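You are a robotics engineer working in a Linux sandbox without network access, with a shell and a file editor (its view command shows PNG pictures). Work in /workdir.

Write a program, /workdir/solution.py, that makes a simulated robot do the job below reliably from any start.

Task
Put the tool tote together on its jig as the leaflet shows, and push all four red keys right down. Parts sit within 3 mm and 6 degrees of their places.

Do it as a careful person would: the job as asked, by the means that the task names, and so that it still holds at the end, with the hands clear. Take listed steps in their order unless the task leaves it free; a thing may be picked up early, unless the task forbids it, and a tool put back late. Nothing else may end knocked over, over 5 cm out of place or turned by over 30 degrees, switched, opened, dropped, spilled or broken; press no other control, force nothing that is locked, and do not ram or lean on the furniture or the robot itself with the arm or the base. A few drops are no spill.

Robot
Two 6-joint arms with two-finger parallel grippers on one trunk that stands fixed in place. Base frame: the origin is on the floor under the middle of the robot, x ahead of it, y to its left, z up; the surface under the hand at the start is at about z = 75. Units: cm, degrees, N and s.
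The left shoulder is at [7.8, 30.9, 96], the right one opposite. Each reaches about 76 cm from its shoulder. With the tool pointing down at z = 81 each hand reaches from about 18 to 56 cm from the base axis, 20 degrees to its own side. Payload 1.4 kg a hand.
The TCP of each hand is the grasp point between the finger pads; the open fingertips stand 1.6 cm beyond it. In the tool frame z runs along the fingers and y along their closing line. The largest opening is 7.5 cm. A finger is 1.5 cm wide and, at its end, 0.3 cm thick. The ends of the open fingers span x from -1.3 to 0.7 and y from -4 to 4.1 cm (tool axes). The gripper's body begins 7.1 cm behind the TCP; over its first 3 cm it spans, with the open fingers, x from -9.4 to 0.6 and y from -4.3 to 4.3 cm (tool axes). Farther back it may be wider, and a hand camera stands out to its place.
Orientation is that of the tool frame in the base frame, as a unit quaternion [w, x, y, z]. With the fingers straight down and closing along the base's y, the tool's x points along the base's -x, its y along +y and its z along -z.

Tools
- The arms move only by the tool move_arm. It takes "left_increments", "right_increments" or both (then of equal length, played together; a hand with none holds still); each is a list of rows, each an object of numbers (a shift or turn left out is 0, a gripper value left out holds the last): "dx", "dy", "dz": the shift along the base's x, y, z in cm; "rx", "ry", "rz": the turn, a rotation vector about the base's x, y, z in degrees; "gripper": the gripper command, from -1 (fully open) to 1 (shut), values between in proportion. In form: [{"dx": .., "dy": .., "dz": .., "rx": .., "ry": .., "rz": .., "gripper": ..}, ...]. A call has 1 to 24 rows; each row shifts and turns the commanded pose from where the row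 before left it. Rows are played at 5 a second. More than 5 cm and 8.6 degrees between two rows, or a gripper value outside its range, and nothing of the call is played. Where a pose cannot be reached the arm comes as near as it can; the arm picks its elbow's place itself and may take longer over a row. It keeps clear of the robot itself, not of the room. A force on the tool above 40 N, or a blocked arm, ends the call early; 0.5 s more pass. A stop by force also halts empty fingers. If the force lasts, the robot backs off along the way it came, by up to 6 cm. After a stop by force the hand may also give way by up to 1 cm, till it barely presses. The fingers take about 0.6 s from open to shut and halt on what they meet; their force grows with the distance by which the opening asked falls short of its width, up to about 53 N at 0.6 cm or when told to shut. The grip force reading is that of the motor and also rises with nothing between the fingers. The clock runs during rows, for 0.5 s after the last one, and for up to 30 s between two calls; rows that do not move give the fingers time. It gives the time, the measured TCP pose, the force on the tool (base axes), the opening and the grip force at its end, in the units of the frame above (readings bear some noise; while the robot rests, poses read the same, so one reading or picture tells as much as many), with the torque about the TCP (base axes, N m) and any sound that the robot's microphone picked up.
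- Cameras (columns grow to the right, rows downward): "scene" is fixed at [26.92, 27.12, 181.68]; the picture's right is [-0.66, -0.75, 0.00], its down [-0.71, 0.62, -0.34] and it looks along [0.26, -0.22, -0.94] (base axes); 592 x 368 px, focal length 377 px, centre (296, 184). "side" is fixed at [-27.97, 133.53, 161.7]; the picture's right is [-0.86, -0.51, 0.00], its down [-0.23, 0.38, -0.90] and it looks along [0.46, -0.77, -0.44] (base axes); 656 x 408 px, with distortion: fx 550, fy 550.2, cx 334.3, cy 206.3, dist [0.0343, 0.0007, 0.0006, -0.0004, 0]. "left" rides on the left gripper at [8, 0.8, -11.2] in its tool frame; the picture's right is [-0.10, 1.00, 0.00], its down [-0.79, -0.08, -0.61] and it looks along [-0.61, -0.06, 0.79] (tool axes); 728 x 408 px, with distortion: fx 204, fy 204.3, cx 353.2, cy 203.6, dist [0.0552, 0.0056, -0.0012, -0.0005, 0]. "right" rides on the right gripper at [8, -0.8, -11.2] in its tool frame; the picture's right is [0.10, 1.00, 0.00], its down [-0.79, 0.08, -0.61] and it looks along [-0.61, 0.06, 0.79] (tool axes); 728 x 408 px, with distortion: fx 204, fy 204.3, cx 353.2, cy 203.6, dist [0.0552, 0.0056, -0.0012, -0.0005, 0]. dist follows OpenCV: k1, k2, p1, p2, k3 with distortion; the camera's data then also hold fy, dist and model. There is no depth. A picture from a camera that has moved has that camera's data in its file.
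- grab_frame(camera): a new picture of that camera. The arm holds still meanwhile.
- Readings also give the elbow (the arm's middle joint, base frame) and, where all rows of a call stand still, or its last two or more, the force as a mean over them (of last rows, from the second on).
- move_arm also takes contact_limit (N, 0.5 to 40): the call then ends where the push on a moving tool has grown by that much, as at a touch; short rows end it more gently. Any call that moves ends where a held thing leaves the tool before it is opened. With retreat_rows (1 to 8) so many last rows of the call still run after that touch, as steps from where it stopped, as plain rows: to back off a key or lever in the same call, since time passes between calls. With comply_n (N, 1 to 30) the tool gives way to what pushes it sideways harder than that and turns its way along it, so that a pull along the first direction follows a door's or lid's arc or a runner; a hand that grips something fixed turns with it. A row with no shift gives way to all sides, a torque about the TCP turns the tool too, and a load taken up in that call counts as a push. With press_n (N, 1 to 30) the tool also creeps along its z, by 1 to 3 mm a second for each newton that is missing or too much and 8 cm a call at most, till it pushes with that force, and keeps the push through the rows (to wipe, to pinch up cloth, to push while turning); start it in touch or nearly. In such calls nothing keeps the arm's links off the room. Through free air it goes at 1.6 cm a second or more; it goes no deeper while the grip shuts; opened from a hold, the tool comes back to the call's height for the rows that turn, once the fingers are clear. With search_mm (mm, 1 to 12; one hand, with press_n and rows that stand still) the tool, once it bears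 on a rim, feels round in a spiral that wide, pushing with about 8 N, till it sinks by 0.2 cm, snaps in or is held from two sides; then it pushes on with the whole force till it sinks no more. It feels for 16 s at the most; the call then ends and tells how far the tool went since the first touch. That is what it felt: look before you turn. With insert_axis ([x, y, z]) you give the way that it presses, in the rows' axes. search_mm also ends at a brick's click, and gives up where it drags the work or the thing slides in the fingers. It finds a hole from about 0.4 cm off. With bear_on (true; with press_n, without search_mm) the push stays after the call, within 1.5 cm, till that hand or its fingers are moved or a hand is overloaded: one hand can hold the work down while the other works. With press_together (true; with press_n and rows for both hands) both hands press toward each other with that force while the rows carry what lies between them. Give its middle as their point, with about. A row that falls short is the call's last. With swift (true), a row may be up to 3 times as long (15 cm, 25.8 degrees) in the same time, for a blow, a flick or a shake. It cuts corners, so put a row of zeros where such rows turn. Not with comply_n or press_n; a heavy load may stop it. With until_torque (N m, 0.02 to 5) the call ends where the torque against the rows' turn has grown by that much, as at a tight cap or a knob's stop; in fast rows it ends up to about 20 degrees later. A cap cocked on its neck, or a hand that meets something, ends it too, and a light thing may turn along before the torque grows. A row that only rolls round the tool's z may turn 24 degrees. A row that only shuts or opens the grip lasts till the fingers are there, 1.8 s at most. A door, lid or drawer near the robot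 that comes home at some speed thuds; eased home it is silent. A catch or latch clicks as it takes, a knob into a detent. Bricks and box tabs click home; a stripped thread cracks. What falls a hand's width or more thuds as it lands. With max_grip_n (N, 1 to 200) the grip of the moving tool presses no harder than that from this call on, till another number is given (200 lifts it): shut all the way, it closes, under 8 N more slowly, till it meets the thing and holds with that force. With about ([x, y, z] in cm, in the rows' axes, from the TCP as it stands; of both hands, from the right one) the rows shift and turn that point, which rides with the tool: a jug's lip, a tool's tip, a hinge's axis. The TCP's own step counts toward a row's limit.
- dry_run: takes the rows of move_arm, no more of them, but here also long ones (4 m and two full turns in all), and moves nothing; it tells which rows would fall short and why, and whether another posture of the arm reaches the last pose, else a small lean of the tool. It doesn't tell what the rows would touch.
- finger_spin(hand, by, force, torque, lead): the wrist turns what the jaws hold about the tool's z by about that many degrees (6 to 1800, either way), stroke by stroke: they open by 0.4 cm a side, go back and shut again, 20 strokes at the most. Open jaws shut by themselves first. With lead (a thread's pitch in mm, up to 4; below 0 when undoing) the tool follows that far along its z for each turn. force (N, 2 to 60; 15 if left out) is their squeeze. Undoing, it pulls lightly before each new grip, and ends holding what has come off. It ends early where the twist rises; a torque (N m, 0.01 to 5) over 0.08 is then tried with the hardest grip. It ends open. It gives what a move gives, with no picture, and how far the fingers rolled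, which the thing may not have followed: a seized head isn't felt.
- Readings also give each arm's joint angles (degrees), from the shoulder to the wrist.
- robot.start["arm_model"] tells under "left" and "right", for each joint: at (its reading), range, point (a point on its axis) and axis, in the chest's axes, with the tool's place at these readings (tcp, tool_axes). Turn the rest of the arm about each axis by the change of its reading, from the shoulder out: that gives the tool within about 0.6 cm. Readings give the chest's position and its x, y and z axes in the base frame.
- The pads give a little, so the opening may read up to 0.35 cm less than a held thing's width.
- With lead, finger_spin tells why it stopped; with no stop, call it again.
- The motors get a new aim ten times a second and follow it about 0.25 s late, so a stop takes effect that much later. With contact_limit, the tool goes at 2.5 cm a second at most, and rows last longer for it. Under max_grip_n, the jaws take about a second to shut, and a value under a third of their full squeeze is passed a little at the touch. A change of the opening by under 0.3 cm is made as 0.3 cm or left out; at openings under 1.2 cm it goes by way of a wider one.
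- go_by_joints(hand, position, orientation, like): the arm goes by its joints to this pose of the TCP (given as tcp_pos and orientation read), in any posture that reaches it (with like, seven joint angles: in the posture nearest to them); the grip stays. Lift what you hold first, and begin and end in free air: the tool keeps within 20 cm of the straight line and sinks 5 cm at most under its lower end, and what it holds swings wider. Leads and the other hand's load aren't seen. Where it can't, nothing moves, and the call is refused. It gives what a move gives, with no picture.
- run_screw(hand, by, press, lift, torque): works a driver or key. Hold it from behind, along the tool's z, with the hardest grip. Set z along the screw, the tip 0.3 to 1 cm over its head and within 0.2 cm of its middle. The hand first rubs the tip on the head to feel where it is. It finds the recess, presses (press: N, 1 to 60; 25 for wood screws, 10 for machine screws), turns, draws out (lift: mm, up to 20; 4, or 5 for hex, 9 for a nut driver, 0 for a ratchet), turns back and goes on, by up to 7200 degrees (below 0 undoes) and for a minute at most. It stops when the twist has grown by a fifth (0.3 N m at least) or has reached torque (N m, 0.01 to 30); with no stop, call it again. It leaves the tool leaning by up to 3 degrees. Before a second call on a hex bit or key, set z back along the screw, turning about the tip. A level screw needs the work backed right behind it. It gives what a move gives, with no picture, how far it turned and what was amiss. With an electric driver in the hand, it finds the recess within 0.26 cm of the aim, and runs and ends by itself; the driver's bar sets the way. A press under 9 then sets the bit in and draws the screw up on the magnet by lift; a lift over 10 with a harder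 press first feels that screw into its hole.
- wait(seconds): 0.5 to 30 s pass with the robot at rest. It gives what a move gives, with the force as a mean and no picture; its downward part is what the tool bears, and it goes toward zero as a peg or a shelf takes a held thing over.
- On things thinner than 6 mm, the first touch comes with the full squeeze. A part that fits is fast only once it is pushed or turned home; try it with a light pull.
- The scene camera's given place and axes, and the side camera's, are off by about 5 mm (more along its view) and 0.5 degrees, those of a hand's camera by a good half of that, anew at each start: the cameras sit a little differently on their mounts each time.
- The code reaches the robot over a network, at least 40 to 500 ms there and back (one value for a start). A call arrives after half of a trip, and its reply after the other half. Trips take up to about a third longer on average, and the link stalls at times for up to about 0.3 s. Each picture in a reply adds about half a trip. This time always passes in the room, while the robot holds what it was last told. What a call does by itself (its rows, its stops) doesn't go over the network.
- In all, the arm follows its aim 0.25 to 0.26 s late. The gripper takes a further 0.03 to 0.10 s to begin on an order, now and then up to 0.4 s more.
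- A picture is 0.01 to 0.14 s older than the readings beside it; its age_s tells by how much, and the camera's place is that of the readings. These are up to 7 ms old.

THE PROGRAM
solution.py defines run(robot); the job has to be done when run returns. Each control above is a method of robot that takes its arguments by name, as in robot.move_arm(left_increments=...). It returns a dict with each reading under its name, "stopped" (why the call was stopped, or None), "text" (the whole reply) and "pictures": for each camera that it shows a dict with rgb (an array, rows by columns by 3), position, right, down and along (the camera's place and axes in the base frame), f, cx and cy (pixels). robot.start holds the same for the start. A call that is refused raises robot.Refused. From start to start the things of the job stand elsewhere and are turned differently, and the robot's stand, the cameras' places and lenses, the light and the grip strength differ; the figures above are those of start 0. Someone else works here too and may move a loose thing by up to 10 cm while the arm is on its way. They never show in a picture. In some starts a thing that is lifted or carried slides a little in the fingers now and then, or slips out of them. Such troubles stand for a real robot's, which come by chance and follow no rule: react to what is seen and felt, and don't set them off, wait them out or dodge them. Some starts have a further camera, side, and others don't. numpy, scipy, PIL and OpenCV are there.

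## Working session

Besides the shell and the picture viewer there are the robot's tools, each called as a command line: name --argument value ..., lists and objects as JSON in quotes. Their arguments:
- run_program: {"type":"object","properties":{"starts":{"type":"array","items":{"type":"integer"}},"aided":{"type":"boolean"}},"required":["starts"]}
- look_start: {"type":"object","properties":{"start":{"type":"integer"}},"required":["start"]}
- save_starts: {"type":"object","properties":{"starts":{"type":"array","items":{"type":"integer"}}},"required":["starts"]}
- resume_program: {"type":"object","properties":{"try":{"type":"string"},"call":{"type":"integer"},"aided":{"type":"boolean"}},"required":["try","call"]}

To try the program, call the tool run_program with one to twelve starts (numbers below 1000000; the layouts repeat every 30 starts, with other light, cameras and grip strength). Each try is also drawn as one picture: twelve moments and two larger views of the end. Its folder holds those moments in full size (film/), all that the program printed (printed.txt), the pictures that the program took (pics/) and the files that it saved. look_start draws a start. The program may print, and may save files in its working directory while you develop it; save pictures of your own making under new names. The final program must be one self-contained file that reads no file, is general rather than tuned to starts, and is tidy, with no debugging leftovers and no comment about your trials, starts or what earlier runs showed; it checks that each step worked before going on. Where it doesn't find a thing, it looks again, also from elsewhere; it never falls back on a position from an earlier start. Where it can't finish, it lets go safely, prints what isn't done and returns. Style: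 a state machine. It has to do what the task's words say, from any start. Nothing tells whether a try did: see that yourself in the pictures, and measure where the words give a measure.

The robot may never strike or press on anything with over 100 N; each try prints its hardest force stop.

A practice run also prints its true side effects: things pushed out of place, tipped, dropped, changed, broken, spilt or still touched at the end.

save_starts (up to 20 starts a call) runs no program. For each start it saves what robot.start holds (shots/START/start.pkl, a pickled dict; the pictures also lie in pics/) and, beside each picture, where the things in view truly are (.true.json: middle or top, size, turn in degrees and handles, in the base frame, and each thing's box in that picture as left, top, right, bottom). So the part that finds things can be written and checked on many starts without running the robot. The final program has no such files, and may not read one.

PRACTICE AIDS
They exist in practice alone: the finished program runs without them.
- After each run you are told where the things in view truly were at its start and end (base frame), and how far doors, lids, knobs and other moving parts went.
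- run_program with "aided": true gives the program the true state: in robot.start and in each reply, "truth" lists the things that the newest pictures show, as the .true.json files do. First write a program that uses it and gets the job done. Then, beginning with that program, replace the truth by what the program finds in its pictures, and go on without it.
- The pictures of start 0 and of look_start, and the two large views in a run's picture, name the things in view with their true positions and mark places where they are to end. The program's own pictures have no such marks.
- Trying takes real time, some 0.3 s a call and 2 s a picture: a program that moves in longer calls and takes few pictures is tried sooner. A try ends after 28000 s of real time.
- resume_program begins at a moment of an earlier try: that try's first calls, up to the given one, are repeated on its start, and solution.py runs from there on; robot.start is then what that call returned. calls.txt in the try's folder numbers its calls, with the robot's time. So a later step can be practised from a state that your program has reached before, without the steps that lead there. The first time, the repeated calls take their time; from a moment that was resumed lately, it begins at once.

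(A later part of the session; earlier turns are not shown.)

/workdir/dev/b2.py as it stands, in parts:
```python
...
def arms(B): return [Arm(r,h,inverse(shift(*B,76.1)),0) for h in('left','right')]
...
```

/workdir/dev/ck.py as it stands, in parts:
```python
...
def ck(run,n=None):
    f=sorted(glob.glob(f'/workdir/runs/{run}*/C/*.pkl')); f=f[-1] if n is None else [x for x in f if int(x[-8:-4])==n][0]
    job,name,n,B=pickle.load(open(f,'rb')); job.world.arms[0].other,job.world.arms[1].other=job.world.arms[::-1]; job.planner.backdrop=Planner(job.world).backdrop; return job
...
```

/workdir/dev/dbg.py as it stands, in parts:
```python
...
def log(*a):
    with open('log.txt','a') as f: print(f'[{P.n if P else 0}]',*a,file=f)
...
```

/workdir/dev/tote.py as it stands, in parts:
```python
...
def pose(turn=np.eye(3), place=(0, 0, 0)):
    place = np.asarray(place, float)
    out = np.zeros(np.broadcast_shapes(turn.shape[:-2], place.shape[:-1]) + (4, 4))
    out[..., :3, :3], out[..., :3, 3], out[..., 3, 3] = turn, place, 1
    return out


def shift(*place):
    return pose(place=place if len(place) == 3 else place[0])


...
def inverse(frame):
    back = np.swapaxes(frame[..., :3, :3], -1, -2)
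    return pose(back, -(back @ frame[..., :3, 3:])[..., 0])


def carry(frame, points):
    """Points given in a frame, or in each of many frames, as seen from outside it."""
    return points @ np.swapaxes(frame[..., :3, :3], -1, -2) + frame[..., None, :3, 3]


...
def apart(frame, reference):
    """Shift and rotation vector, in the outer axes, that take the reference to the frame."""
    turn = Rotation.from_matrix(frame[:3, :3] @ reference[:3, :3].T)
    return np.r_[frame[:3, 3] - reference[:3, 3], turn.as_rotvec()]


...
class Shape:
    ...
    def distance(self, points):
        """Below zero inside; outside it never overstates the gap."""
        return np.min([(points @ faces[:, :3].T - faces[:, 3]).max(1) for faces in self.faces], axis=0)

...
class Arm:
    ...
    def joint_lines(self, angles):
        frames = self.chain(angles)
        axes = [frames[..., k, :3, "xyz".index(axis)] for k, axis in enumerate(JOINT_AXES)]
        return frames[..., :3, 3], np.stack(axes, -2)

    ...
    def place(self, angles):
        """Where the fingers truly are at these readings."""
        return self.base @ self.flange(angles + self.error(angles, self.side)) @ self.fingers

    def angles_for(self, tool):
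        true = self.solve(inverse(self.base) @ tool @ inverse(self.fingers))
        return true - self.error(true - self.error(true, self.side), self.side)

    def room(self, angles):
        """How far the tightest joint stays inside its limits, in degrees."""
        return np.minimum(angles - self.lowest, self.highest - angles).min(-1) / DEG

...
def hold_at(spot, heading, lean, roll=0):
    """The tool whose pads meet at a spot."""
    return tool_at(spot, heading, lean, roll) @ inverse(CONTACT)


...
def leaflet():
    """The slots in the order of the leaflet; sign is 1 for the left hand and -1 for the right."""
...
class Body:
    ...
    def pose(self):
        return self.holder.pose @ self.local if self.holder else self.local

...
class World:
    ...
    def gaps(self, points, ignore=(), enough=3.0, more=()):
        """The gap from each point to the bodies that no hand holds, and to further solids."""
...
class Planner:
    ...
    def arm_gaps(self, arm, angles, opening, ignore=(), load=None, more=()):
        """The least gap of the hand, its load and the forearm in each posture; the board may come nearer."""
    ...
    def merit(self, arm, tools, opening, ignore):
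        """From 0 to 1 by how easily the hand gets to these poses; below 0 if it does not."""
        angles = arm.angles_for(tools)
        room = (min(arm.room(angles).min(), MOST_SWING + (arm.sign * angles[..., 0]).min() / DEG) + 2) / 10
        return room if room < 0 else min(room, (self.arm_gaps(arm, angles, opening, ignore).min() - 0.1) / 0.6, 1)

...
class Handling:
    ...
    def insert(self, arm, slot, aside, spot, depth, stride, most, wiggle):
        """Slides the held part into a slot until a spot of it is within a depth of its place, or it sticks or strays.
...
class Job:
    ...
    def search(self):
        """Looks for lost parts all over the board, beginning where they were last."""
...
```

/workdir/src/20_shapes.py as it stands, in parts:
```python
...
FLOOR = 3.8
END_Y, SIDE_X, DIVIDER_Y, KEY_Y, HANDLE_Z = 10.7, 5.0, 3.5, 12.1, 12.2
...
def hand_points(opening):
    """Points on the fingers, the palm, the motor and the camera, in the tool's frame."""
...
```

```bash
cd /workdir && cat dev/ck.py; ls runs/047_start27/C | head -40 | tr '\n' ' '; cat > dev/t27.py <<'E'
import sys; sys.path.insert(0,'dev')
from ck import *
np.set_printoptions(precision=1,suppress=True,linewidth=160)
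j=ck('047_start27',294); j=j[0] if isinstance(j,tuple) else j
slot=j.slot; arm=j.arm
print(arm.base[:3,3], arm.lowest/DEG, arm.highest/DEG, arm.errors/DEG)
for y in (0,-1,-2,-3):
  for lean in (60,58,55,50,45,40,30):
    hold=inverse(slot.nominal)@hold_at((SIDE_X,y,FLOOR+3.7),90,lean)
    tools=shift(slot.offsets)@slot.nominal@hold
    a=arm.angles_for(tools)
    print(y,lean,arm.room(a), a[0]/DEG, a[2]/DEG, j.planner.arm_gaps(arm,a,0.9,j.world.parts).round(1))
E
python dev/t27.py
```

```text
import sys,glob; sys.path.insert(0,'/workdir/dev')
from dbg import *
def ck(run,n=None):
    f=sorted(glob.glob(f'/workdir/runs/{run}*/C/*.pkl')); f=f[-1] if n is None else [x for x in f if int(x[-8:-4])==n][0]
    job,name,n,B=pickle.load(open(f,'rb')); job.world.arms[0].other,job.world.arms[1].other=job.world.arms[::-1]; job.planner.backdrop=Planner(job.world).backdrop; return job
def why(pl,arm,goal,opening=None):
    load=carry(arm.held.local,arm.held.shape.outline) if arm.held else None; widest=max(arm.opening,opening or 0)
    for level in (-9,3,6,9,12,15,18,21,25):
        legs=pl.way(arm,goal,level,widest,load)
        print(level,'up',pl.arm_gaps(arm,legs[0],arm.opening,load=load).round(1)[:12],'across %.1f'%pl.arm_gaps(arm,legs[1],widest,load=load).min(),'down',pl.arm_gaps(arm,legs[2],opening or arm.opening,load=load).round(1)[-12:])
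0000.pkl 0003.pkl 0024.pkl 0035.pkl 0039.pkl 0068.pkl 0072.pkl 0089.pkl 0093.pkl 0135.pkl 0139.pkl 0148.pkl 0159.pkl 0164.pkl 0184.pkl 0188.pkl 0203.pkl 0209.pkl 0218.pkl 0237.pkl 0246.pkl 0251.pkl 0271.pkl 0275.pkl 0294.pkl 0306.pkl 0313.pkl 0316.pkl 0323.pkl 0326.pkl 0333.pkl 0352.pkl 0360.pkl 0363.pkl 0371.pkl 0374.pkl 0382.pkl 0385.pkl 0393.pkl 0412.pkl [-51.1  -3.3 -76.6] [-144.   -84.    15.   -70.2  -84.  -114.1] [169.  114.  157.2  97.8  84.  113.9] [[ 0.1 -0.3  0.4 -3.6 -0.4  0.1]
 [ 0.   0.2  0.2 -0.2  0.4 -0. ]
 [ 0.   0.  -0.   0.   0.   0. ]
 [ 0.1  0.1 -0.  -0.1  0.1  0. ]]
0 60 [-15.6   1.9  11.3] [ 21.2  72.9  -0.6  78.8 -54.1 -52.5] [ 21.3  69.8  26.3  54.8 -54.  -52.4] [3. 3. 3.]
0 58 [-15.6  -7.    7.1] [ 21.7  72.4  -0.6  80.8 -52.3 -53.5] [ 21.7  71.3  22.1  59.1 -52.2 -53.4] [3. 3. 3.]
0 55 [-15.6 -15.6  -1.4] [ 22.3  71.8  -0.6  83.6 -49.6 -54.9] [ 22.4  74.6  13.6  66.4 -49.5 -54.7] [3. 3. 3.]
0 50 [-15.6 -15.6 -15.6] [ 23.5  70.9  -0.6  87.6 -45.  -56.5] [ 23.5  80.5  -0.6  77.9 -44.9 -56.4] [3. 3. 3.]
0 45 [-15.6 -15.6 -15.6] [ 24.6  70.3  -0.6  91.  -40.3 -57.6] [ 24.7  79.6  -0.6  81.6 -40.3 -57.5] [3. 3. 3.]
0 40 [-15.6 -15.6 -15.6] [ 25.9  69.8  -0.6  94.1 -35.7 -58.3] [ 26.   78.8  -0.6  84.9 -35.6 -58.2] [3.  3.  2.8]
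0 30 [-15.6 -15.6 -15.6] [ 28.4  69.2  -0.6  99.4 -26.5 -58.7] [ 28.5  77.9  -0.6  90.6 -26.4 -58.6] [3. 3. 3.]
-1 60 [-15.6   4.7  13.3] [ 20.3  72.7  -0.6  80.1 -54.6 -53.9] [ 20.4  68.7  28.3  55.1 -54.5 -53.8] [3. 3. 3.]
-1 58 [-15.6  -2.    9.6] [ 20.7  72.3  -0.6  82.  -52.8 -54.9] [ 20.8  70.   24.6  59.1 -52.7 -54.8] [3. 3. 3.]
-1 55 [-15.6 -15.6   2.5] [ 21.4  71.7  -0.6  84.7 -50.  -56.2] [ 21.4  72.6  17.5  65.5 -50.  -56. ] [3. 3. 3.]
-1 50 [-15.6 -15.6 -15.6] [ 22.5  70.8  -0.6  88.6 -45.3 -57.7] [ 22.6  80.4  -0.6  78.9 -45.3 -57.6] [3. 3. 3.]
-1 45 [-15.6 -15.6 -15.6] [ 23.7  70.1  -0.6  91.9 -40.7 -58.7] [ 23.8  79.5  -0.6  82.5 -40.6 -58.6] [3. 3. 3.]
-1 40 [-15.6 -15.6 -15.6] [ 25.   69.6  -0.6  94.8 -36.  -59.3] [ 25.1  78.7  -0.6  85.6 -35.9 -59.2] [3.  3.  2.8]
-1 30 [-15.6 -15.6 -15.6] [ 27.6  69.1  -0.6 100.  -26.7 -59.7] [ 27.7  77.8  -0.6  91.1 -26.6 -59.5] [3. 3. 3.]
-2 60 [-15.6   6.9  15. ] [ 19.3  72.6  -0.6  81.4 -55.1 -55.4] [ 19.4  67.8  30.   55.5 -55.  -55.3] [3. 3. 3.]
-2 58 [-15.6   1.3  11.6] [ 19.7  72.1  -0.6  83.3 -53.2 -56.3] [ 19.8  68.9  26.6  59.3 -53.2 -56.2] [3. 3. 3.]
-2 55 [-15.6 -15.6   5.5] [ 20.4  71.5  -0.6  85.9 -50.4 -57.5] [ 20.5  71.1  20.5  65.1 -50.4 -57.4] [3. 3. 3.]
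-2 50 [-15.6 -15.6 -15.6] [ 21.6  70.7  -0.6  89.6 -45.7 -58.9] [ 21.7  80.3  -0.6  79.9 -45.7 -58.8] [3. 3. 3.]
-2 45 [-15.6 -15.6 -15.6] [ 22.8  70.   -0.6  92.8 -41.  -59.9] [ 22.9  79.4  -0.6  83.3 -41.  -59.8] [3. 3. 3.]
-2 40 [-15.6 -15.6 -15.6] [ 24.1  69.5  -0.6  95.6 -36.3 -60.4] [ 24.2  78.6  -0.6  86.3 -36.2 -60.3] [3.  3.  2.9]
-2 30 [-15.6 -15.6 -15.6] [ 26.7  68.9  -0.6 100.5 -26.9 -60.6] [ 26.8  77.7  -0.6  91.7 -26.9 -60.5] [3. 3. 3.]
-3 60 [-15.6   8.7  16.4] [ 18.3  72.5  -0.6  82.8 -55.5 -56.9] [ 18.4  67.   31.4  56.1 -55.5 -56.8] [3. 3. 3.]
-3 58 [-15.6   3.8  13.3] [ 18.8  72.   -0.6  84.6 -53.7 -57.8] [ 18.8  67.9  28.3  59.7 -53.6 -57.7] [3. 3. 3.]
-3 55 [-15.6  -7.5   7.9] [ 19.4  71.4  -0.6  87.1 -50.8 -58.9] [ 19.5  69.8  22.9  65.1 -50.8 -58.8] [3. 3. 3.]
-3 50 [-15.6 -15.6  -6.7] [ 20.6  70.5  -0.6  90.6 -46.1 -60.2] [ 20.7  75.8   8.3  76.3 -46.1 -60.1] [3. 3. 3.]
-3 45 [-15.6 -15.6 -15.6] [ 21.9  69.9  -0.6  93.7 -41.3 -61. ] [ 22.   79.3  -0.6  84.2 -41.3 -60.9] [3. 3. 3.]
-3 40 [-15.6 -15.6 -15.6] [ 23.2  69.3  -0.6  96.4 -36.5 -61.5] [ 23.2  78.6  -0.6  87.1 -36.5 -61.4] [3. 3. 3.]
-3 30 [-15.6 -15.6 -15.6] [ 25.8  68.8  -0.6 101.1 -27.1 -61.6] [ 25.9  77.6  -0.6  92.2 -27.1 -61.5] [3. 3. 3.]
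```

```bash
cd /workdir && cat > dev/t27.py <<'E'
import sys; sys.path.insert(0,'dev')
from ck import *
np.set_printoptions(precision=1,suppress=True,linewidth=160)
j=ck('047_start27',294)
slot=j.slot; arm=j.arm
def spare(arm,tool):
    t=inverse(arm.base)@tool@inverse(arm.fingers)
    # reach margin by pushing the tool outward
    out=tool[:3,3]-carry(arm.base,arm.links[:1])[0]; out/=np.linalg.norm(out)
    d=np.arange(-6,6,0.1); a=arm.angles_for(shift(np.outer(d,out))@tool)
    ok=a[:,2]>LEAST_BEND
    return d[ok].max() if ok.any() else -6
sides=[p for p in j.world.parts if p.name=='side']
print('FLOOR',FLOOR, sides[0].shape.low, sides[0].shape.high)
for z in (3.7,3.0,2.3):
 for y in (2,0,-1,-2,-3):
  row=[]
  for lean in (55,60,64,68,72,76):
    hold=inverse(slot.nominal)@hold_at((SIDE_X,y,FLOOR+z),90,lean)
    hs=np.arange(0,9.3,0.5)
    tools=shift(np.outer(hs,Z))@slot.nominal@hold
    g=j.planner.arm_gaps(arm,arm.angles_for(tools),0.9,sides)
    low=hs[g<0.3].max()+0.5 if (g<0.3).any() else 0
    m=j.planner.merit(arm,sides[1].pose@hold[None],3.0,[sides[1]])
    row.append('%2d: %4.1f g%4.1f low%3.1f m%4.1f'%(lean,spare(arm,shift(0,0,9.2)@slot.nominal@hold),g[0],low,m))
  print(z,'%2d'%y,' | '.join(row))
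E
python dev/t27.py; grep -n -A14 "def side_shape" src/20_shapes.py;  grep -n -A16 "def end_shape" src/20_shapes.py
```

```text
FLOOR 3.8 [-10.4  -0.5  -0. ] [10.4  0.5  5. ]
3.7  2 55: -3.1 g-0.2 low1.5 m 1.0 | 60: -1.7 g-0.1 low2.0 m 1.0 | 64: -0.6 g-0.4 low2.0 m 0.9 | 68:  0.6 g-1.1 low2.5 m-1.1 | 72:  1.8 g-2.2 low9.5 m-3.0 | 76:  3.0 g-2.1 low9.5 m-4.8
3.7  0 55: -2.6 g 0.8 low0.0 m 1.0 | 60: -1.2 g 0.1 low0.5 m 1.0 | 64: -0.1 g-0.4 low1.5 m 0.9 | 68:  1.0 g-1.1 low2.5 m-1.1 | 72:  2.2 g-1.0 low4.0 m-3.0 | 76:  3.4 g-0.4 low5.5 m-4.8
3.7 -1 55: -2.3 g 0.5 low0.0 m 1.0 | 60: -1.0 g 0.1 low3.0 m 1.0 | 64: -0.0 g-0.4 low3.5 m 0.9 | 68:  1.2 g-0.7 low4.5 m-1.1 | 72:  2.4 g-0.7 low5.0 m-3.0 | 76:  3.6 g-0.6 low5.5 m-4.6
3.7 -2 55: -2.1 g-0.5 low2.5 m 1.0 | 60: -0.8 g-0.5 low3.5 m 1.0 | 64:  0.2 g-0.4 low4.5 m 0.9 | 68:  1.3 g-0.1 low5.0 m-1.1 | 72:  2.5 g-0.5 low6.0 m-2.2 | 76:  3.7 g-0.4 low6.5 m-3.9
3.7 -3 55: -1.9 g-0.5 low3.5 m 1.0 | 60: -0.7 g-0.7 low4.0 m 1.0 | 64:  0.3 g-0.5 low5.0 m 0.9 | 68:  1.4 g-0.3 low5.5 m-0.4 | 72:  2.6 g-0.4 low6.0 m-2.2 | 76:  3.8 g-0.3 low6.5 m-3.4
3.0  2 55: -2.9 g-0.3 low2.0 m 1.0 | 60: -1.5 g-0.5 low2.5 m 1.0 | 64: -0.4 g-0.8 low2.5 m-0.3 | 68:  0.8 g-1.8 low3.5 m-2.2 | 72:  1.9 g-2.2 low9.5 m-4.1 | 76:  3.1 g-2.4 low9.5 m-6.0
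3.0  0 55: -2.3 g 0.4 low0.0 m 1.0 | 60: -1.0 g-0.3 low1.0 m 1.0 | 64:  0.1 g-0.8 low2.0 m-0.3 | 68:  1.2 g-1.7 low3.0 m-2.2 | 72:  2.4 g-1.0 low4.5 m-4.1 | 76:  3.6 g-0.4 low6.5 m-6.0
3.0 -1 55: -2.1 g 0.4 low0.0 m 1.0 | 60: -0.8 g-0.3 low3.5 m 1.0 | 64:  0.3 g-0.8 low4.5 m-0.3 | 68:  1.4 g-0.7 low5.0 m-2.2 | 72:  2.5 g-0.6 low5.5 m-3.8 | 76:  3.7 g-0.6 low6.5 m-5.1
3.0 -2 55: -1.9 g-0.5 low3.0 m 1.0 | 60: -0.6 g-0.5 low4.5 m 1.0 | 64:  0.4 g-0.4 low5.0 m-0.3 | 68:  1.5 g-0.3 low5.5 m-1.6 | 72:  2.7 g-0.3 low6.5 m-3.4 | 76:  3.9 g-0.5 low7.0 m-5.0
3.0 -3 55: -1.6 g-0.3 low4.5 m 1.0 | 60: -0.4 g-0.7 low5.0 m 1.0 | 64:  0.6 g-0.5 low6.0 m 0.2 | 68:  1.6 g-0.5 low6.5 m-1.6 | 72:  2.8 g-0.5 low6.5 m-2.7 | 76:  4.0 g-0.5 low7.0 m-4.2
2.3  2 55: -2.6 g-0.3 low3.0 m 1.0 | 60: -1.3 g-0.6 low3.5 m 0.5 | 64: -0.2 g-1.5 low3.0 m-1.5 | 68:  0.9 g-2.2 low4.0 m-3.4 | 72:  2.1 g-2.5 low9.5 m-5.3 | 76:  3.2 g-2.4 low9.5 m-7.2
2.3  0 55: -2.1 g-0.0 low1.0 m 1.0 | 60: -0.8 g-0.6 low2.0 m 0.5 | 64:  0.3 g-1.5 low3.0 m-1.5 | 68:  1.4 g-1.7 low4.0 m-3.4 | 72:  2.5 g-1.0 low5.0 m-5.3 | 76:  3.7 g-0.4 low7.0 m-6.2
2.3 -1 55: -1.8 g-0.0 low1.0 m 1.0 | 60: -0.6 g-0.7 low4.5 m 0.5 | 64:  0.5 g-1.4 low5.0 m-1.5 | 68:  1.6 g-0.7 low5.5 m-3.2 | 72:  2.7 g-0.6 low6.5 m-4.5 | 76:  3.9 g-0.6 low7.0 m-6.2
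2.3 -2 55: -1.6 g-0.5 low3.5 m 1.0 | 60: -0.4 g-0.7 low5.0 m 0.5 | 64:  0.6 g-0.4 low5.5 m-1.0 | 68:  1.7 g-0.4 low6.0 m-2.8 | 72:  2.8 g-0.3 low7.0 m-4.3 | 76:  4.0 g-0.4 low7.5 m-5.3
2.3 -3 55: -1.4 g-0.3 low5.0 m 1.0 | 60: -0.2 g-0.7 low5.5 m 0.8 | 64:  0.8 g-0.5 low6.5 m-1.0 | 68:  1.8 g-0.5 low7.0 m-2.1 | 72:  3.0 g-0.5 low7.5 m-3.7 | 76:  4.2 g-0.5 low8.0 m-5.3
32:def side_shape():
33-    """Stands on its origin, with its grooves toward -y."""
34-    plank = bevel(box(-10.45, 10.45, -0.5, 0.5, 0, 5), "xz", (10.25, 0), (10.45, 0.3), MIRROR_ONE)
35-    return Shape(carve(plank, [box(3.06 * s, 3.94 * s, -2, -0.1, -1, 9) for s in (1, -1)]), "pine")
36-
37-
38-def divider_shape():
39-    plate = bevel(box(-4.85, 4.85, -0.4, 0.4, 0, 4.8), "xz", (4.65, 0), (4.85, 0.3), MIRROR_ONE)
40-    return Shape([bevel(plate, "xz", (4.7, 4.8), (4.85, 4.55), MIRROR_ONE)], "beech")
41-
42-
43-def handle_shape():
44-    bar = bevel(box(-15, 15, -1.1, 1.1, -0.8, 0.8), "xy", (15, 0.85), (14.55, 1.1), MIRROR_BOTH)
45-    bar = bevel(bar, "xz", (15, 0.57), (14.55, 0.8), MIRROR_BOTH)
46-    return Shape(carve(bar, [box(11.3 * s, 12.9 * s, -0.53, 0.53, -2, 2) for s in (1, -1)]), "walnut")
23:def end_shape():
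24-    """Stands on its origin, with its grooves toward -y."""
25-    panel = bevel(box(-6.6, 6.6, -0.7, 0.7, 0, 14.6), "xz", (2.6, 14.6), (6.6, 9), MIRROR_ONE)
26-    grooves = [box(4.46 * s, 5.54 * s, -2, -0.2, 3.75, 20) for s in (1, -1)]
27-    holes = [box(-3.6, 3.6, -2, 2, -1, 1), box(-2.05, 2.05, -2, 2, 2.35, 3.85),
28-             box(-1.15, 1.15, -2, 2, 11.35, 13.05)]
29-    return Shape(carve(panel, grooves + holes), "cherry")
30-
31-
32-def side_shape():
33-    """Stands on its origin, with its grooves toward -y."""
34-    plank = bevel(box(-10.45, 10.45, -0.5, 0.5, 0, 5), "xz", (10.25, 0), (10.45, 0.3), MIRROR_ONE)
35-    return Shape(carve(plank, [box(3.06 * s, 3.94 * s, -2, -0.1, -1, 9) for s in (1, -1)]), "pine")
36-
37-
38-def divider_shape():
39-    plate = bevel(box(-4.85, 4.85, -0.4, 0.4, 0, 4.8), "xz", (4.65, 0), (4.85, 0.3), MIRROR_ONE)
```

```bash
cd /workdir && cat > dev/reach.py <<'E'
import sys,re; sys.path.insert(0,'dev')
from ck import *
np.set_printoptions(precision=1,suppress=True,linewidth=160)
def spare(arm,tool):
    out=tool[:3,3]-carry(arm.base,arm.links[:1])[0]; out/=np.linalg.norm(out)
    d=np.arange(-6,6,0.1); a=arm.angles_for(shift(np.outer(d,out))@tool)
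    ok=a[:,2]>LEAST_BEND
    return d[ok].max() if ok.any() else -6
if __name__=='__main__':
  for run in sorted(glob.glob('runs/0[34]*_start*')):
    try: log=open(run+'/log.txt').read()
    except: continue
    m=re.search(r'\[(\d+)\] == fetch far side',log)
    if not m: continue
    try: j=ck(run[5:],int(m.group(1)))
    except Exception as e: continue
    out=[]
    for slot in leaflet()[1:]:
        arm=j.world.arms[slot.sign<0]
        out.append(max(min(spare(arm,t) for t in shift(slot.offsets)@slot.nominal@h) for h in slot.holds))
    print(run[5:],j.world.arms[1].base[:3,3],np.array(out), j.world.arms[1].errors[0]/DEG)
E
python dev/reach.py
```

```text
030_start10 [-48.6   1.3 -76.6] [5.9 5.9 5.9 5.9 1.8 5.9 5.9 5.9 5.9 5.9 5.9] [-0.2  0.5  0.3  1.3 -2.2 -3.9]
030_start13 [-49.9   1.2 -76.4] [5.9 5.9 5.9 5.9 1.5 5.9 5.9 5.9 4.5 5.9 5.9] [-1.4  1.7 -0.7  0.4 -2.4 -2.8]
030_start21 [-50.6   1.3 -76.4] [5.9 5.9 5.9 5.9 1.  5.9 5.9 5.9 4.2 5.9 5.9] [-2.   0.4  0.2 -0.  -0.9 -2.5]
030_start7 [-46.7   1.2 -76.5] [5.9 5.9 5.9 5.9 5.9 5.9 5.9 5.9 5.9 5.9 5.9] [-4.3  0.5  0.4 -0.6 -1.4 -4.4]
035_start10 [-49.4   0.9 -76.7] [5.9 5.9 5.9 5.9 1.7 5.9 5.9 5.9 5.9 5.9 5.9] [-0.7  0.6 -0.   1.5 -2.1 -1.9]
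035_start19 [-49.    1.6 -76.3] [5.9 5.9 5.9 5.9 4.  5.9 5.9 5.9 3.5 5.9 5.9] [-0.3  0.3  0.2  6.5 -0.5  0.7]
035_start21 [-49.8   1.6 -76.5] [5.9 5.9 5.9 5.9 1.2 5.9 5.9 5.9 4.2 5.9 5.9] [-0.5  0.5 -0.1  0.1 -0.7 -1.4]
035_start5 [-46.5   1.7 -76.4] [5.9 5.9 5.9 5.9 5.9 5.9 5.9 5.9 5.9 5.9 5.9] [-3.6  0.7  0.1 -0.7 -1.5 -5.1]
035_start6 [-49.3  11.9 -76.7] [5.9 5.9 5.9 5.9 1.9 5.9 1.  5.9 4.1 5.9 3.8] [-0.   0.  -0.4  3.3  0.2 -1. ]
039_start19 [-49.    1.5 -76.5] [5.9 5.9 5.9 5.9 4.1 5.9 5.9 5.9 3.5 5.9 5.9] [-1.2  0.1  0.1  6.6 -0.5  0.7]
043_start11 [-44.7   2.  -76.4] [5.9 5.9 5.9 5.9 5.9 5.9 5.9 5.9 5.9 5.9 5.9] [ 0.   0.4  0.2  0.7  1.3 -0.2]
043_start12 [-48.5  -3.4 -76.7] [5.9 5.9 5.9 5.9 1.8 5.9 5.9 5.9 3.7 5.7 5.9] [-0.   0.7 -0.2  3.8 -0.  -0.7]
043_start21 [-49.6   1.5 -76.5] [5.9 5.9 5.9 5.9 1.1 5.9 5.9 5.9 4.1 5.9 5.9] [-0.   0.7 -0.2  0.  -0.8  0.3]
043_start28 [-44.2   1.5 -76.5] [5.9 5.9 5.9 5.9 5.9 5.9 5.9 5.9 5.9 5.9 5.9] [-0.1  0.4  0.2  1.1 -0.3  1.3]
043_start4 [-49.3   0.9 -76.6] [5.9 5.9 5.9 5.9 2.  5.9 5.9 5.9 2.9 5.4 5.9] [-0.1 -0.   0.4  1.9 -0.2  0.9]
043_start9 [-50.9   1.6 -76.7] [5.9 5.9 5.9 5.9 1.4 5.9 5.9 5.9 4.  5.9 5.9] [-0.  -0.4 -0.5  1.4 -0.1  0.4]
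044_start14 [-50.1   6.2 -76.7] [5.9 5.9 5.9 5.9 2.2 5.9 4.8 5.9 5.1 5.9 5.3] [-0.5 -0.5 -0.2  2.1 -0.7  0.8]
044_start17 [-50.9   1.3 -76.4] [5.9 5.9 5.9 5.9 0.3 5.9 5.9 5.9 4.8 5.9 5.1] [-0.  -0.3  0.2 -1.9 -2.2 -0.6]
044_start20 [-52.7   2.2 -75.8] [5.9 5.9 5.9 5.9 0.1 5.9 5.9 5.9 4.8 5.9 5. ] [ 0.5 -0.2 -0.5 -1.8 -1.4  0.8]
044_start24 [-48.5   6.9 -76.7] [5.9 5.9 5.9 5.9 3.3 5.9 4.5 5.9 4.3 5.9 5.9] [-0.5  0.2 -0.   4.6 -1.5 -1. ]
044_start25 [-50.5   1.7 -76.5] [5.9 5.9 5.9 5.9 1.1 5.9 5.9 5.9 2.7 5.  5.7] [ 0.2 -0.4  0.1 -0.3  0.8 -0.4]
044_start29 [-44.9   1.7 -76.3] [5.9 5.9 5.9 5.9 5.9 5.9 5.9 5.9 5.9 5.9 5.9] [0.2 0.1 0.3 0.5 0.2 0.6]
045_start14 [-49.9   6.3 -76.8] [5.9 5.9 5.9 5.9 2.1 5.9 4.9 5.9 5.1 5.9 5.3] [-0.4 -0.5 -0.1  2.1 -0.7  0.7]
046_start15 [-49.5  12.1 -76.2] [5.9 5.9 5.9 5.6 1.1 5.9 0.7 5.9 3.5 5.9 3. ] [ 0.3  0.4  0.2  0.3 -0.7 -0.5]
047_start16 [-46.3   1.9 -76.2] [5.9 5.9 5.9 5.9 5.7 5.9 5.9 5.9 5.9 5.9 5.9] [ 0.6 -0.4  0.1 -1.7  0.2 -0.7]
047_start18 [-49.2   1.2 -76.7] [5.9 5.9 5.9 5.9 1.9 5.9 5.9 5.9 5.3 5.9 5.9] [-0.4  0.4 -0.4  2.3 -2.7 -0.1]
047_start22 [-50.   -3.1 -76.7] [5.9 5.9 5.9 5.9 0.4 5.9 5.9 5.9 4.5 5.9 5.9] [ 0.   0.2 -0.6  1.   0.8 -1. ]
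047_start26 [-48.5   1.7 -76.5] [5.9 5.9 5.9 5.9 2.6 5.9 5.9 5.9 5.3 5.9 5.9] [-0.3  0.1  0.6  3.  -1.2  0. ]
047_start27 [-51.1  -3.3 -76.6] [ 5.9  5.9  5.9  5.9 -1.2  5.9  5.9  5.9  4.7  5.9  5.2] [ 0.1 -0.3  0.4 -3.6 -0.4  0.1]
```

```bash
cd /workdir && cat > dev/reach2.py <<'E'
import sys,re; sys.path.insert(0,'dev')
from ck import *
from reach import spare
for run in ['047_start27','046_start15','047_start16','043_start12','044_start20','044_start14']:
    log=open('runs/'+run+'/log.txt').read()
    j=ck(run,int(re.search(r'\[(\d+)\] == fetch far side',log).group(1)))
    print(run,' | '.join(' '.join('%.1f'%j.planner.merit(j.world.arms[s.sign<0],shift(s.offsets)@s.nominal@h,0.0,j.world.parts) for h in s.holds) for s in leaflet()[1:]))
j=ck('047_start27',294); slot=j.slot; arm=j.arm
for y,lean,z in ((0,60,3.7),(0,64,3.7),(0,65,4.1),(0.5,65,4.1),(0,66,4.2),(1,66,4.2)):
    hold=inverse(slot.nominal)@hold_at((SIDE_X,y,FLOOR+z),90,lean)
    pts=carry(slot.nominal@hold,hand_points(0.9))
    out=[]
    for b in j.world.bodies:
        if b.name=='side': continue
        d=b.shape.distance(carry(inverse(b.pose),pts))
        if d.min()<1: out.append((b.name,round(d.min(),2),hand_points(0.9)[d.argmin()].round(1),pts[d.argmin()].round(1)))
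    sd=[p for p in j.world.parts if p.name=='side'][1]
    print(y,lean,z,'spare %.1f'%spare(arm,shift(0,0,8.7)@slot.nominal@hold),'pick %.1f'%j.planner.merit(arm,sd.pose@hold[None],3.0,[sd]),out)
E
python dev/reach2.py; sed -n 63,78p src/20_shapes.py
```

```text
047_start27 1.0 1.0 1.0 | 1.0 1.0 1.0 | 1.0 1.0 -0.0 | 1.0 1.0 -0.0 | -1.4 -1.4 | 1.0 1.0 1.0 | 1.0 1.0 1.0 1.0 | 1.0 1.0 1.0 1.0 | 0.8 1.0 0.3 | 1.0 1.0 1.0 | 1.0 1.0 1.0
046_start15 1.0 1.0 1.0 | 1.0 1.0 1.0 | 0.4 0.5 -0.0 | 1.0 1.0 -0.0 | 1.0 1.0 | 1.0 1.0 1.0 | -1.3 -1.3 0.7 0.7 | 1.0 1.0 1.0 1.0 | 1.0 -0.1 1.0 | 0.4 0.5 0.3 | -0.0 0.1 -0.2
047_start16 1.0 1.0 1.0 | 1.0 1.0 1.0 | 1.0 1.0 -0.0 | 1.0 1.0 -0.0 | 1.0 1.0 | 1.0 1.0 1.0 | 1.0 1.0 1.0 0.9 | 1.0 1.0 1.0 1.0 | 1.0 1.0 1.0 | 1.0 1.0 1.0 | 1.0 1.0 1.0
043_start12 1.0 1.0 1.0 | 1.0 1.0 1.0 | 1.0 1.0 -0.0 | 1.0 1.0 -0.0 | 1.0 1.0 | 1.0 1.0 1.0 | 1.0 1.0 1.0 1.0 | 1.0 1.0 1.0 1.0 | 0.4 0.8 -0.2 | 1.0 1.0 1.0 | 1.0 1.0 1.0
044_start20 1.0 1.0 1.0 | 1.0 1.0 1.0 | 1.0 1.0 -0.0 | 1.0 1.0 -0.0 | 0.4 -0.4 | 1.0 1.0 1.0 | 1.0 1.0 1.0 1.0 | 1.0 1.0 1.0 1.0 | 1.0 1.0 1.0 | 1.0 1.0 1.0 | 1.0 1.0 1.0
044_start14 1.0 1.0 1.0 | 1.0 1.0 1.0 | 1.0 1.0 -0.0 | 1.0 1.0 -0.0 | 1.0 1.0 | 1.0 1.0 1.0 | -1.3 1.0 1.0 0.9 | 1.0 1.0 1.0 1.0 | 1.0 1.0 1.0 | 1.0 1.0 1.0 | 1.0 1.0 1.0
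0 60 3.7 spare -1.1 pick 1.0 []
0 64 3.7 spare -0.0 pick 0.9 [('bottom', np.float64(0.93), array([  9.1,   2.1, -10.3]), array([  2.9, -14.1,   4.4])), ('end', np.float64(0.8), array([ 0.6,  0. , -9. ]), array([ 5. , -9.2, 11.5]))]
0 65 4.1 spare 0.2 pick 1.0 [('bottom', np.float64(0.93), array([  9.1,   2.1, -10.3]), array([  2.9, -14.1,   4.6])), ('end', np.float64(0.73), array([ 0.6,  0. , -9. ]), array([ 5. , -9.3, 11.7]))]
0.5 65 4.1 spare 0.1 pick 1.0 [('bottom', np.float64(0.93), array([ 10. ,   2.1, -11.5]), array([  2.9, -14.9,   4.3])), ('end', np.float64(0.85), array([ -0.2,   1. , -12.9]), array([  4. , -11.9,  14.1]))]
0 66 4.2 spare 0.4 pick 0.7 [('bottom', np.float64(0.93), array([  9.1,   2.1, -10.3]), array([  2.9, -14. ,   4.4])), ('end', np.float64(0.67), array([ 0.6,  0. , -9. ]), array([ 5. , -9.3, 11.7]))]
1 66 4.2 spare 0.2 pick 0.7 [('bottom', np.float64(0.93), array([ 10. ,   2.1, -11.5]), array([  2.9, -14.4,   4.1])), ('end', np.float64(0.58), array([  1. ,   1. , -12.8]), array([  4. , -12. ,  12.8]))]
def jig_shapes():
    """Name, shape and place of everything that is fixed to the board."""
    fences = [box(5.6 * s, 6.6 * s, -4, 4, 0, 3.3) for s in (1, -1)]
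    pockets = [box(-0.58, 0.58, y - 0.78, y + 0.78, -1, 9) for y in POCKETS]
    for_end = holder_shape(4.2, 6.2, 0.75, 1.25, 1.4)
    for_side = holder_shape(7.0, 8.2, 0.55, 1.05, 1.0)
    for_divider = holder_shape(2.9, 4.1, 0.45, 0.95, 1.0)
    return [("board", Shape([box(-20, 15, -46, 46, -BOARD_THICKNESS, 0)], "blue", 0.6), (0, 0)),
            ("label", Shape([box(11, 14.1, -10, 10, 0, 0.02)], "white"), (0, 0)),
            ("block", Shape([box(-5.5, 5.5, -6, 6, 0, 2.4)] + fences, "beech"), (0, 0)),
            ("rack", Shape(carve(box(-1.3, 1.3, -9, 9, 0, 3), pockets), "pine"), RACK),
            ("holder", for_end, (5, 22.2)), ("holder", for_end, (5, -22.2)),
            ("holder", for_side, (0, -30)), ("holder", for_side, (0, -36)),
            ("holder", for_divider, (5, 29)), ("holder", for_divider, (5, 34.5))]
```

```bash
cd /workdir && grep -n -A16 "def gaps" src/50_world.py; grep -n -B1 -A4 "def bodies" src/50_world.py; cat > dev/t27.py <<'E'
import sys; sys.path.insert(0,'dev')
from ck import *
j=ck('047_start27',294); slot=j.slot; arm=j.arm; world=j.world
sides=[p for p in j.world.parts if p.name=='side']
for lean in (60,64):
    hold=inverse(slot.nominal)@hold_at((SIDE_X,0,FLOOR+3.7),90,lean)
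    a=arm.angles_for(slot.nominal@hold); pts=carry(arm.place(a),hand_points(0.9))
    print(lean,j.planner.arm_gaps(arm,a,0.9,sides), np.abs(apart(arm.place(a),slot.nominal@hold)).max())
    for b in world.fixed+world.parts:
        if b in sides: continue
        d=b.shape.distance(carry(inverse(b.pose),pts))
        if d.min()<1.5: print('  ',b.name,b.known,round(d.min(),2),hand_points(0.9)[d.argmin()].round(1),pts[d.argmin()].round(1))
E
python dev/t27.py
```

```text
274:    def gaps(self, points, ignore=(), enough=3.0, more=()):
275-        """The gap from each point to the bodies that no hand holds, and to further solids."""
276-        flat = points.reshape(-1, 3)
277-        gaps = np.full(len(flat), float(enough))
278-        for shape, frame in [body.solid for body in self.bodies if not body.holder and body not in ignore] + [*more]:
279-            hull = carry(frame, np.array(list(itertools.product(*zip(shape.low, shape.high)))))
280-            near = np.flatnonzero(flat[:, 2] < hull[:, 2].max() + enough)
281-            near = near[((flat[near] > hull.min(0) - enough) & (flat[near] < hull.max(0) + enough)).all(1)]
282-            if len(near):
283-                gaps[near] = np.minimum(gaps[near], shape.distance(carry(inverse(frame), flat[near])))
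284-        return gaps.reshape(points.shape[:-1])
58-    @property
59:    def bodies(self):
60-        return self.fixed + [part for part in self.parts if part.known]
61-
62-    def find_jig(self, view):
63-        """The pose of the robot's base frame from a fixed camera, and how well the jig matches there."""
60 0.14574546451863846 8.185968287222067e-06
   end True 1.01 [  1.    1.  -12.8] [  4.  -12.4  13.7]
64 -0.3834480755200431 5.725923317712045e-06
   bottom True 0.93 [  9.1   2.1 -10.3] [  2.9 -14.1   4.4]
   end True 0.8 [ 0.6  0.  -9. ] [ 5.  -9.2 11.5]
```

```bash
cd /workdir && cat >> dev/t27.py <<'E'
    joints = carry(arm.base, arm.joint_lines(a)[0]); print(joints.round(1))
    limbs = np.concatenate([np.linspace(joints[..., k, :], joints[..., k + 1, :], 5, axis=-2) for k in (2, 3)], -2)
    print((world.gaps(limbs,sides+[world.fixed[0]],8.0,[j.planner.backdrop])-5).round(1))
    g=world.gaps(pts,sides+[world.fixed[0]],3.0,[j.planner.backdrop]); print(g.min(),pts[g.argmin()], pts[:,2].min(), hand_points(0.9)[pts[:,2].argmin()])
E
python dev/t27.py
```

```text
60 0.14574546451863846 8.185968287222067e-06
   end True 1.01 [  1.    1.  -12.8] [  4.  -12.4  13.7]
[[-46.9 -33.1  15.5]
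 [-45.1 -32.4  19.7]
 [-22.2 -23.4  29.2]
 [  1.3 -14.4  26.9]
 [  4.8 -13.1  20.5]
 [  4.8 -13.1  20.5]]
[3.  3.  3.  3.  3.  3.  3.  3.  0.4 0.1]
1.0057442236245173 [  4.   -12.38  13.66] 5.043671946665487 [ 10.82   2.1  -12.56]
64 -0.3834480755200431 5.725923317712045e-06
   bottom True 0.93 [  9.1   2.1 -10.3] [  2.9 -14.1   4.4]
   end True 0.8 [ 0.6  0.  -9. ] [ 5.  -9.2 11.5]
[[-46.9 -33.1  15.5]
 [-45.1 -32.4  19.7]
 [-22.4 -23.9  30.1]
 [  0.9 -15.3  25.7]
 [  4.8 -13.9  19.6]
 [  4.8 -13.9  19.6]]
[ 3.   3.   3.   3.   3.   3.   3.  -0.2 -0.3 -0.4]
0.8004080399476259 [ 5.   -9.19 11.48] 3.858164266642558 [ 10.82   2.1  -12.56]
```

```bash
cd /workdir && cat > dev/reach3.py <<'E'
import sys,re; sys.path.insert(0,'dev')
from ck import *
np.set_printoptions(precision=0,suppress=True,linewidth=200)
def Bof(s):
    s%=30
    return (51.5,-12) if s in (6,15) else (51.5,-7) if s in (0,8,14,24) else (51.5,3) if s in (3,12,22,27) else (46.5,-2) if s in (1,5,7,11,16,23,28,29) else (51.5,-2)
jobs=[]
for run in sorted(glob.glob('runs/0[4-9]*_start*'))+['runs/039_start19']:
    try: log=open(run+'/log.txt').read()
    except: continue
    m=re.search(r'\[(\d+)\] == fetch far side',log)
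    if not m: continue
    try: j=ck(run[5:],int(m.group(1)))
    except Exception: continue
    jobs.append((run,j,np.array(Bof(int(run.split('start')[1])))))
slots=leaflet()[1:]
print(len(jobs),[s.label for s in slots])
for B in ((51.5,-12),(51.5,-7),(51.5,-2),(51.5,3),(46.5,-2)):
    R=[];W=[]
    for run,j,B0 in jobs:
        row=[];wh=[]
        for s in slots:
            arm=j.world.arms[s.sign<0]; base=arm.base
            arm.base=shift(*(B0-B),0)@base
            best=(-99,0)
            for h in s.holds:
                a=arm.angles_for(shift(s.offsets)@s.nominal@h)
                r=np.minimum(a-arm.lowest,arm.highest-a).min(0)/DEG
                r=np.r_[r,MOST_SWING+(arm.sign*a[:,0]).min()/DEG]
                best=max(best,(r.min(),r.argmin()))
            row.append(best[0]); wh.append(best[1]); arm.base=base
        R.append(row); W.append(wh)
    R=np.array(R); W=np.array(W)
    print(B,'min',R.min(0),'2nd',np.sort(R,0)[1],'median',np.median(R,0),'joint',W[R.argmin(0),range(len(slots))])
E
python dev/reach3.py
```

```text
20 ['left end', 'right end', 'left key of the bottom', 'right key of the bottom', 'far side', 'near side', 'right divider', 'left divider', 'handle', 'left key of the handle', 'right key of the handle']
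(51.5, -12) min [ 20.  48.  -4.   9. -16.  23. -15.  11.  11.  -4. -10.] 2nd [21. 49. -2. 12. -0. 25. -2. 12. 11. -2. -6.] median [21. 49.  2. 17. 13. 29.  4. 13. 19.  2. -0.] joint [6 6 5 3 2 3 2 6 3 5 3]
(51.5, -7) min [27. 42.  3. 17. -3. 30.  9. 17.  6.  3. -0.] 2nd [27. 42.  6. 20.  5. 32. 10. 17.  6.  6.  3.] median [27. 43.  9. 25. 16. 36. 11. 18. 14.  9.  8.] joint [6 6 5 3 2 3 6 6 3 5 3]
(51.5, -2) min [32. 35. 13. 23. -7. 35. 15. 22.  3. 13. 10.] 2nd [32. 36. 15. 23.  2. 36. 16. 22.  3. 15. 13.] median [33. 37. 19. 26. 15. 37. 17. 23. 11. 18. 18.] joint [6 6 5 5 2 3 6 6 3 5 3]
(51.5, 3) min [ 38.  30.  23.  12. -16.  30.  20.  27.  -2.   7.  12.] 2nd [ 38.  30.  23.  13. -15.  30.  20.  27.  -1.   8.  13.] median [38. 31. 28. 16.  7. 31. 21. 28.  7. 17. 16.] joint [6 6 5 5 2 6 6 6 3 3 5]
(46.5, -2) min [29. 32. 12. 23. 29. 33. 11. 18. 12. 12. 19.] 2nd [29. 33. 15. 23. 29. 33. 11. 18. 12. 15. 21.] median [30. 34. 18. 26. 31. 34. 13. 19. 18. 18. 24.] joint [6 6 5 5 4 6 6 6 3 5 3]
```

```bash
cd /workdir && cat > dev/reach4.py <<'E'
import sys,re; sys.path.insert(0,'dev')
exec(open('dev/reach3.py').read().split("slots=leaflet")[0])
def rooms(B,sign,goal,offsets,tool):
    R=[]
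    for run,j,B0 in jobs:
        arm=j.world.arms[sign<0]; base=arm.base; arm.base=shift(*(B0-B),0)@base
        a=arm.angles_for(shift(offsets)@tool)
        r=np.minimum(a-arm.lowest,arm.highest-a).min(0)/DEG
        R.append((r.min(),r.argmin())); arm.base=base
    R=np.array(R); o=np.argsort(R[:,0]); return '%3.0f %3.0f %3.0f j%d'%(R[o[0],0],R[o[1],0],np.median(R[:,0]),R[o[0],1])
slots=leaflet()[1:]; B=np.array((51.5,-12))
j=ck('046_start15'); 
for k in (2,9,10):
    s=slots[k]; level=s.nominal[2,3]+KEY_NECK; arm=j.world.arms[s.sign<0]
    print(s.label)
    for lean,roll in ((15,180),(25,180),(30,180),(35,180),(40,180),(45,180),(50,180),(55,180),(60,180),(45,0),(30,0)):
        t=hold_at((0,s.sign*(KEY_Y+0.3),level+1.3),-90*s.sign,lean,roll)
        g=j.world.gaps(carry(t,hand_points(3.3)),[p for p in j.world.parts if p.name=='key']).min()
        print('  ',lean,roll,rooms(B,s.sign,s.nominal,s.offsets,t),'gap %.1f'%g)
s=slots[6]
for x,z,lean in ((-1.2,3.9,55),(-2,4.0,55),(-2,4.0,62),(-3,4.0,55),(-3,4,62),(-3.6,4,60)):
    t=hold_at((x,-DIVIDER_Y,FLOOR+z),0,lean)
    hs=np.arange(0,4,0.25); ig=[p for p in j.world.parts if p.name in('key','handle','divider')]
    g=j.world.gaps(carry(shift(np.outer(hs,Z))@t,hand_points(2.0)),ig).min(1)
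    print(x,z,lean,rooms(B,1,s.nominal,s.offsets,t),'gap0 %.1f low %.2f'%(g[0],hs[np.argmax(g>0.1)]))
s=slots[4]
for Bv in ((51.5,-12),(51.5,-2),(51.5,3)):
  for z,lean in ((3.7,60),(4.2,66)):
    print(Bv,lean,rooms(np.array(Bv),-1,s.nominal,np.array([(0,0,9.0),(0,0,0)]),hold_at((SIDE_X,0,FLOOR+z),90,lean)))
s=slots[8]
for lean in (10,15,22,30,38): print('handle',lean,rooms(np.array((51.5,3)),1,s.nominal,s.offsets,hold_at((0, 2.4, HANDLE_Z + 0.2), -90, lean)))
E
python dev/reach4.py
```

```text
left key of the bottom
   15 180  -7  -4  -0 j5 gap -0.6
   25 180  -5  -2   1 j5 gap 0.1
   30 180  -4  -2   1 j5 gap 0.1
   35 180  -4  -2   2 j5 gap 0.1
   40 180  -4  -2   2 j5 gap 0.1
   45 180  -5  -2   1 j5 gap 0.1
   50 180  -5  -3   0 j5 gap 0.1
   55 180  -7  -5  -1 j5 gap 0.1
   60 180  -9  -7  -4 j5 gap -0.4
   45 0  28  30  38 j2 gap 0.2
   30 0  -0   5  19 j2 gap -0.7
left key of the handle
   15 180 -16 -15  -7 j2 gap 0.2
   25 180  -5  -2   0 j5 gap 0.2
   30 180  -4  -2   2 j5 gap 0.1
   35 180  -4  -2   2 j5 gap 0.1
   40 180  -4  -2   2 j5 gap 0.1
   45 180  -5  -2   1 j5 gap 0.1
   50 180  -5  -3   0 j5 gap 0.1
   55 180  -7  -5  -1 j5 gap 0.1
   60 180  -9  -7  -4 j5 gap 0.2
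   45 0   1   5  19 j2 gap 0.2
   30 0 -16 -16 -15 j2 gap 0.2
right key of the handle
   15 180  -9  -6   0 j3 gap 0.1
   25 180  -8  -5   1 j3 gap 0.1
   30 180  -8  -5   1 j3 gap 0.0
   35 180  -9  -5   1 j3 gap 0.0
   40 180 -10  -6  -0 j3 gap 0.0
   45 180 -11  -7  -1 j3 gap 0.0
   50 180 -13  -9  -3 j3 gap 0.0
   55 180 -15 -12  -6 j3 gap 0.0
   60 180 -19 -15  -9 j3 gap 0.1
   45 0 -14 -10  -4 j3 gap 0.1
   30 0 -12  -8  -2 j3 gap 0.1
-1.2 3.9 55 -15 -15   3 j2 gap0 0.3 low 0.00
-2 4.0 55 -15  -2   7 j2 gap0 0.0 low 0.25
-2 4.0 62  15  20  24 j2 gap0 -0.1 low 0.50
-3 4.0 55  -4   6  12 j2 gap0 -0.3 low 0.75
-3 4 62  19  23  27 j2 gap0 -0.4 low 1.00
-3.6 4 60  17  21  25 j2 gap0 -0.3 low 1.25
(51.5, -12) 60 -16   1  13 j2
(51.5, -12) 66  -3   6  16 j2
(51.5, -2) 60  -6   3  15 j2
(51.5, -2) 66  11  16  22 j2
(51.5, 3) 60 -16 -14   8 j2
(51.5, 3) 66   5  10  20 j2
handle 10   0   2  11 j3
handle 15   1   1  10 j3
handle 22  -2  -1   7 j3
handle 30  -6  -5   3 j3
handle 38 -12 -11  -2 j3
```

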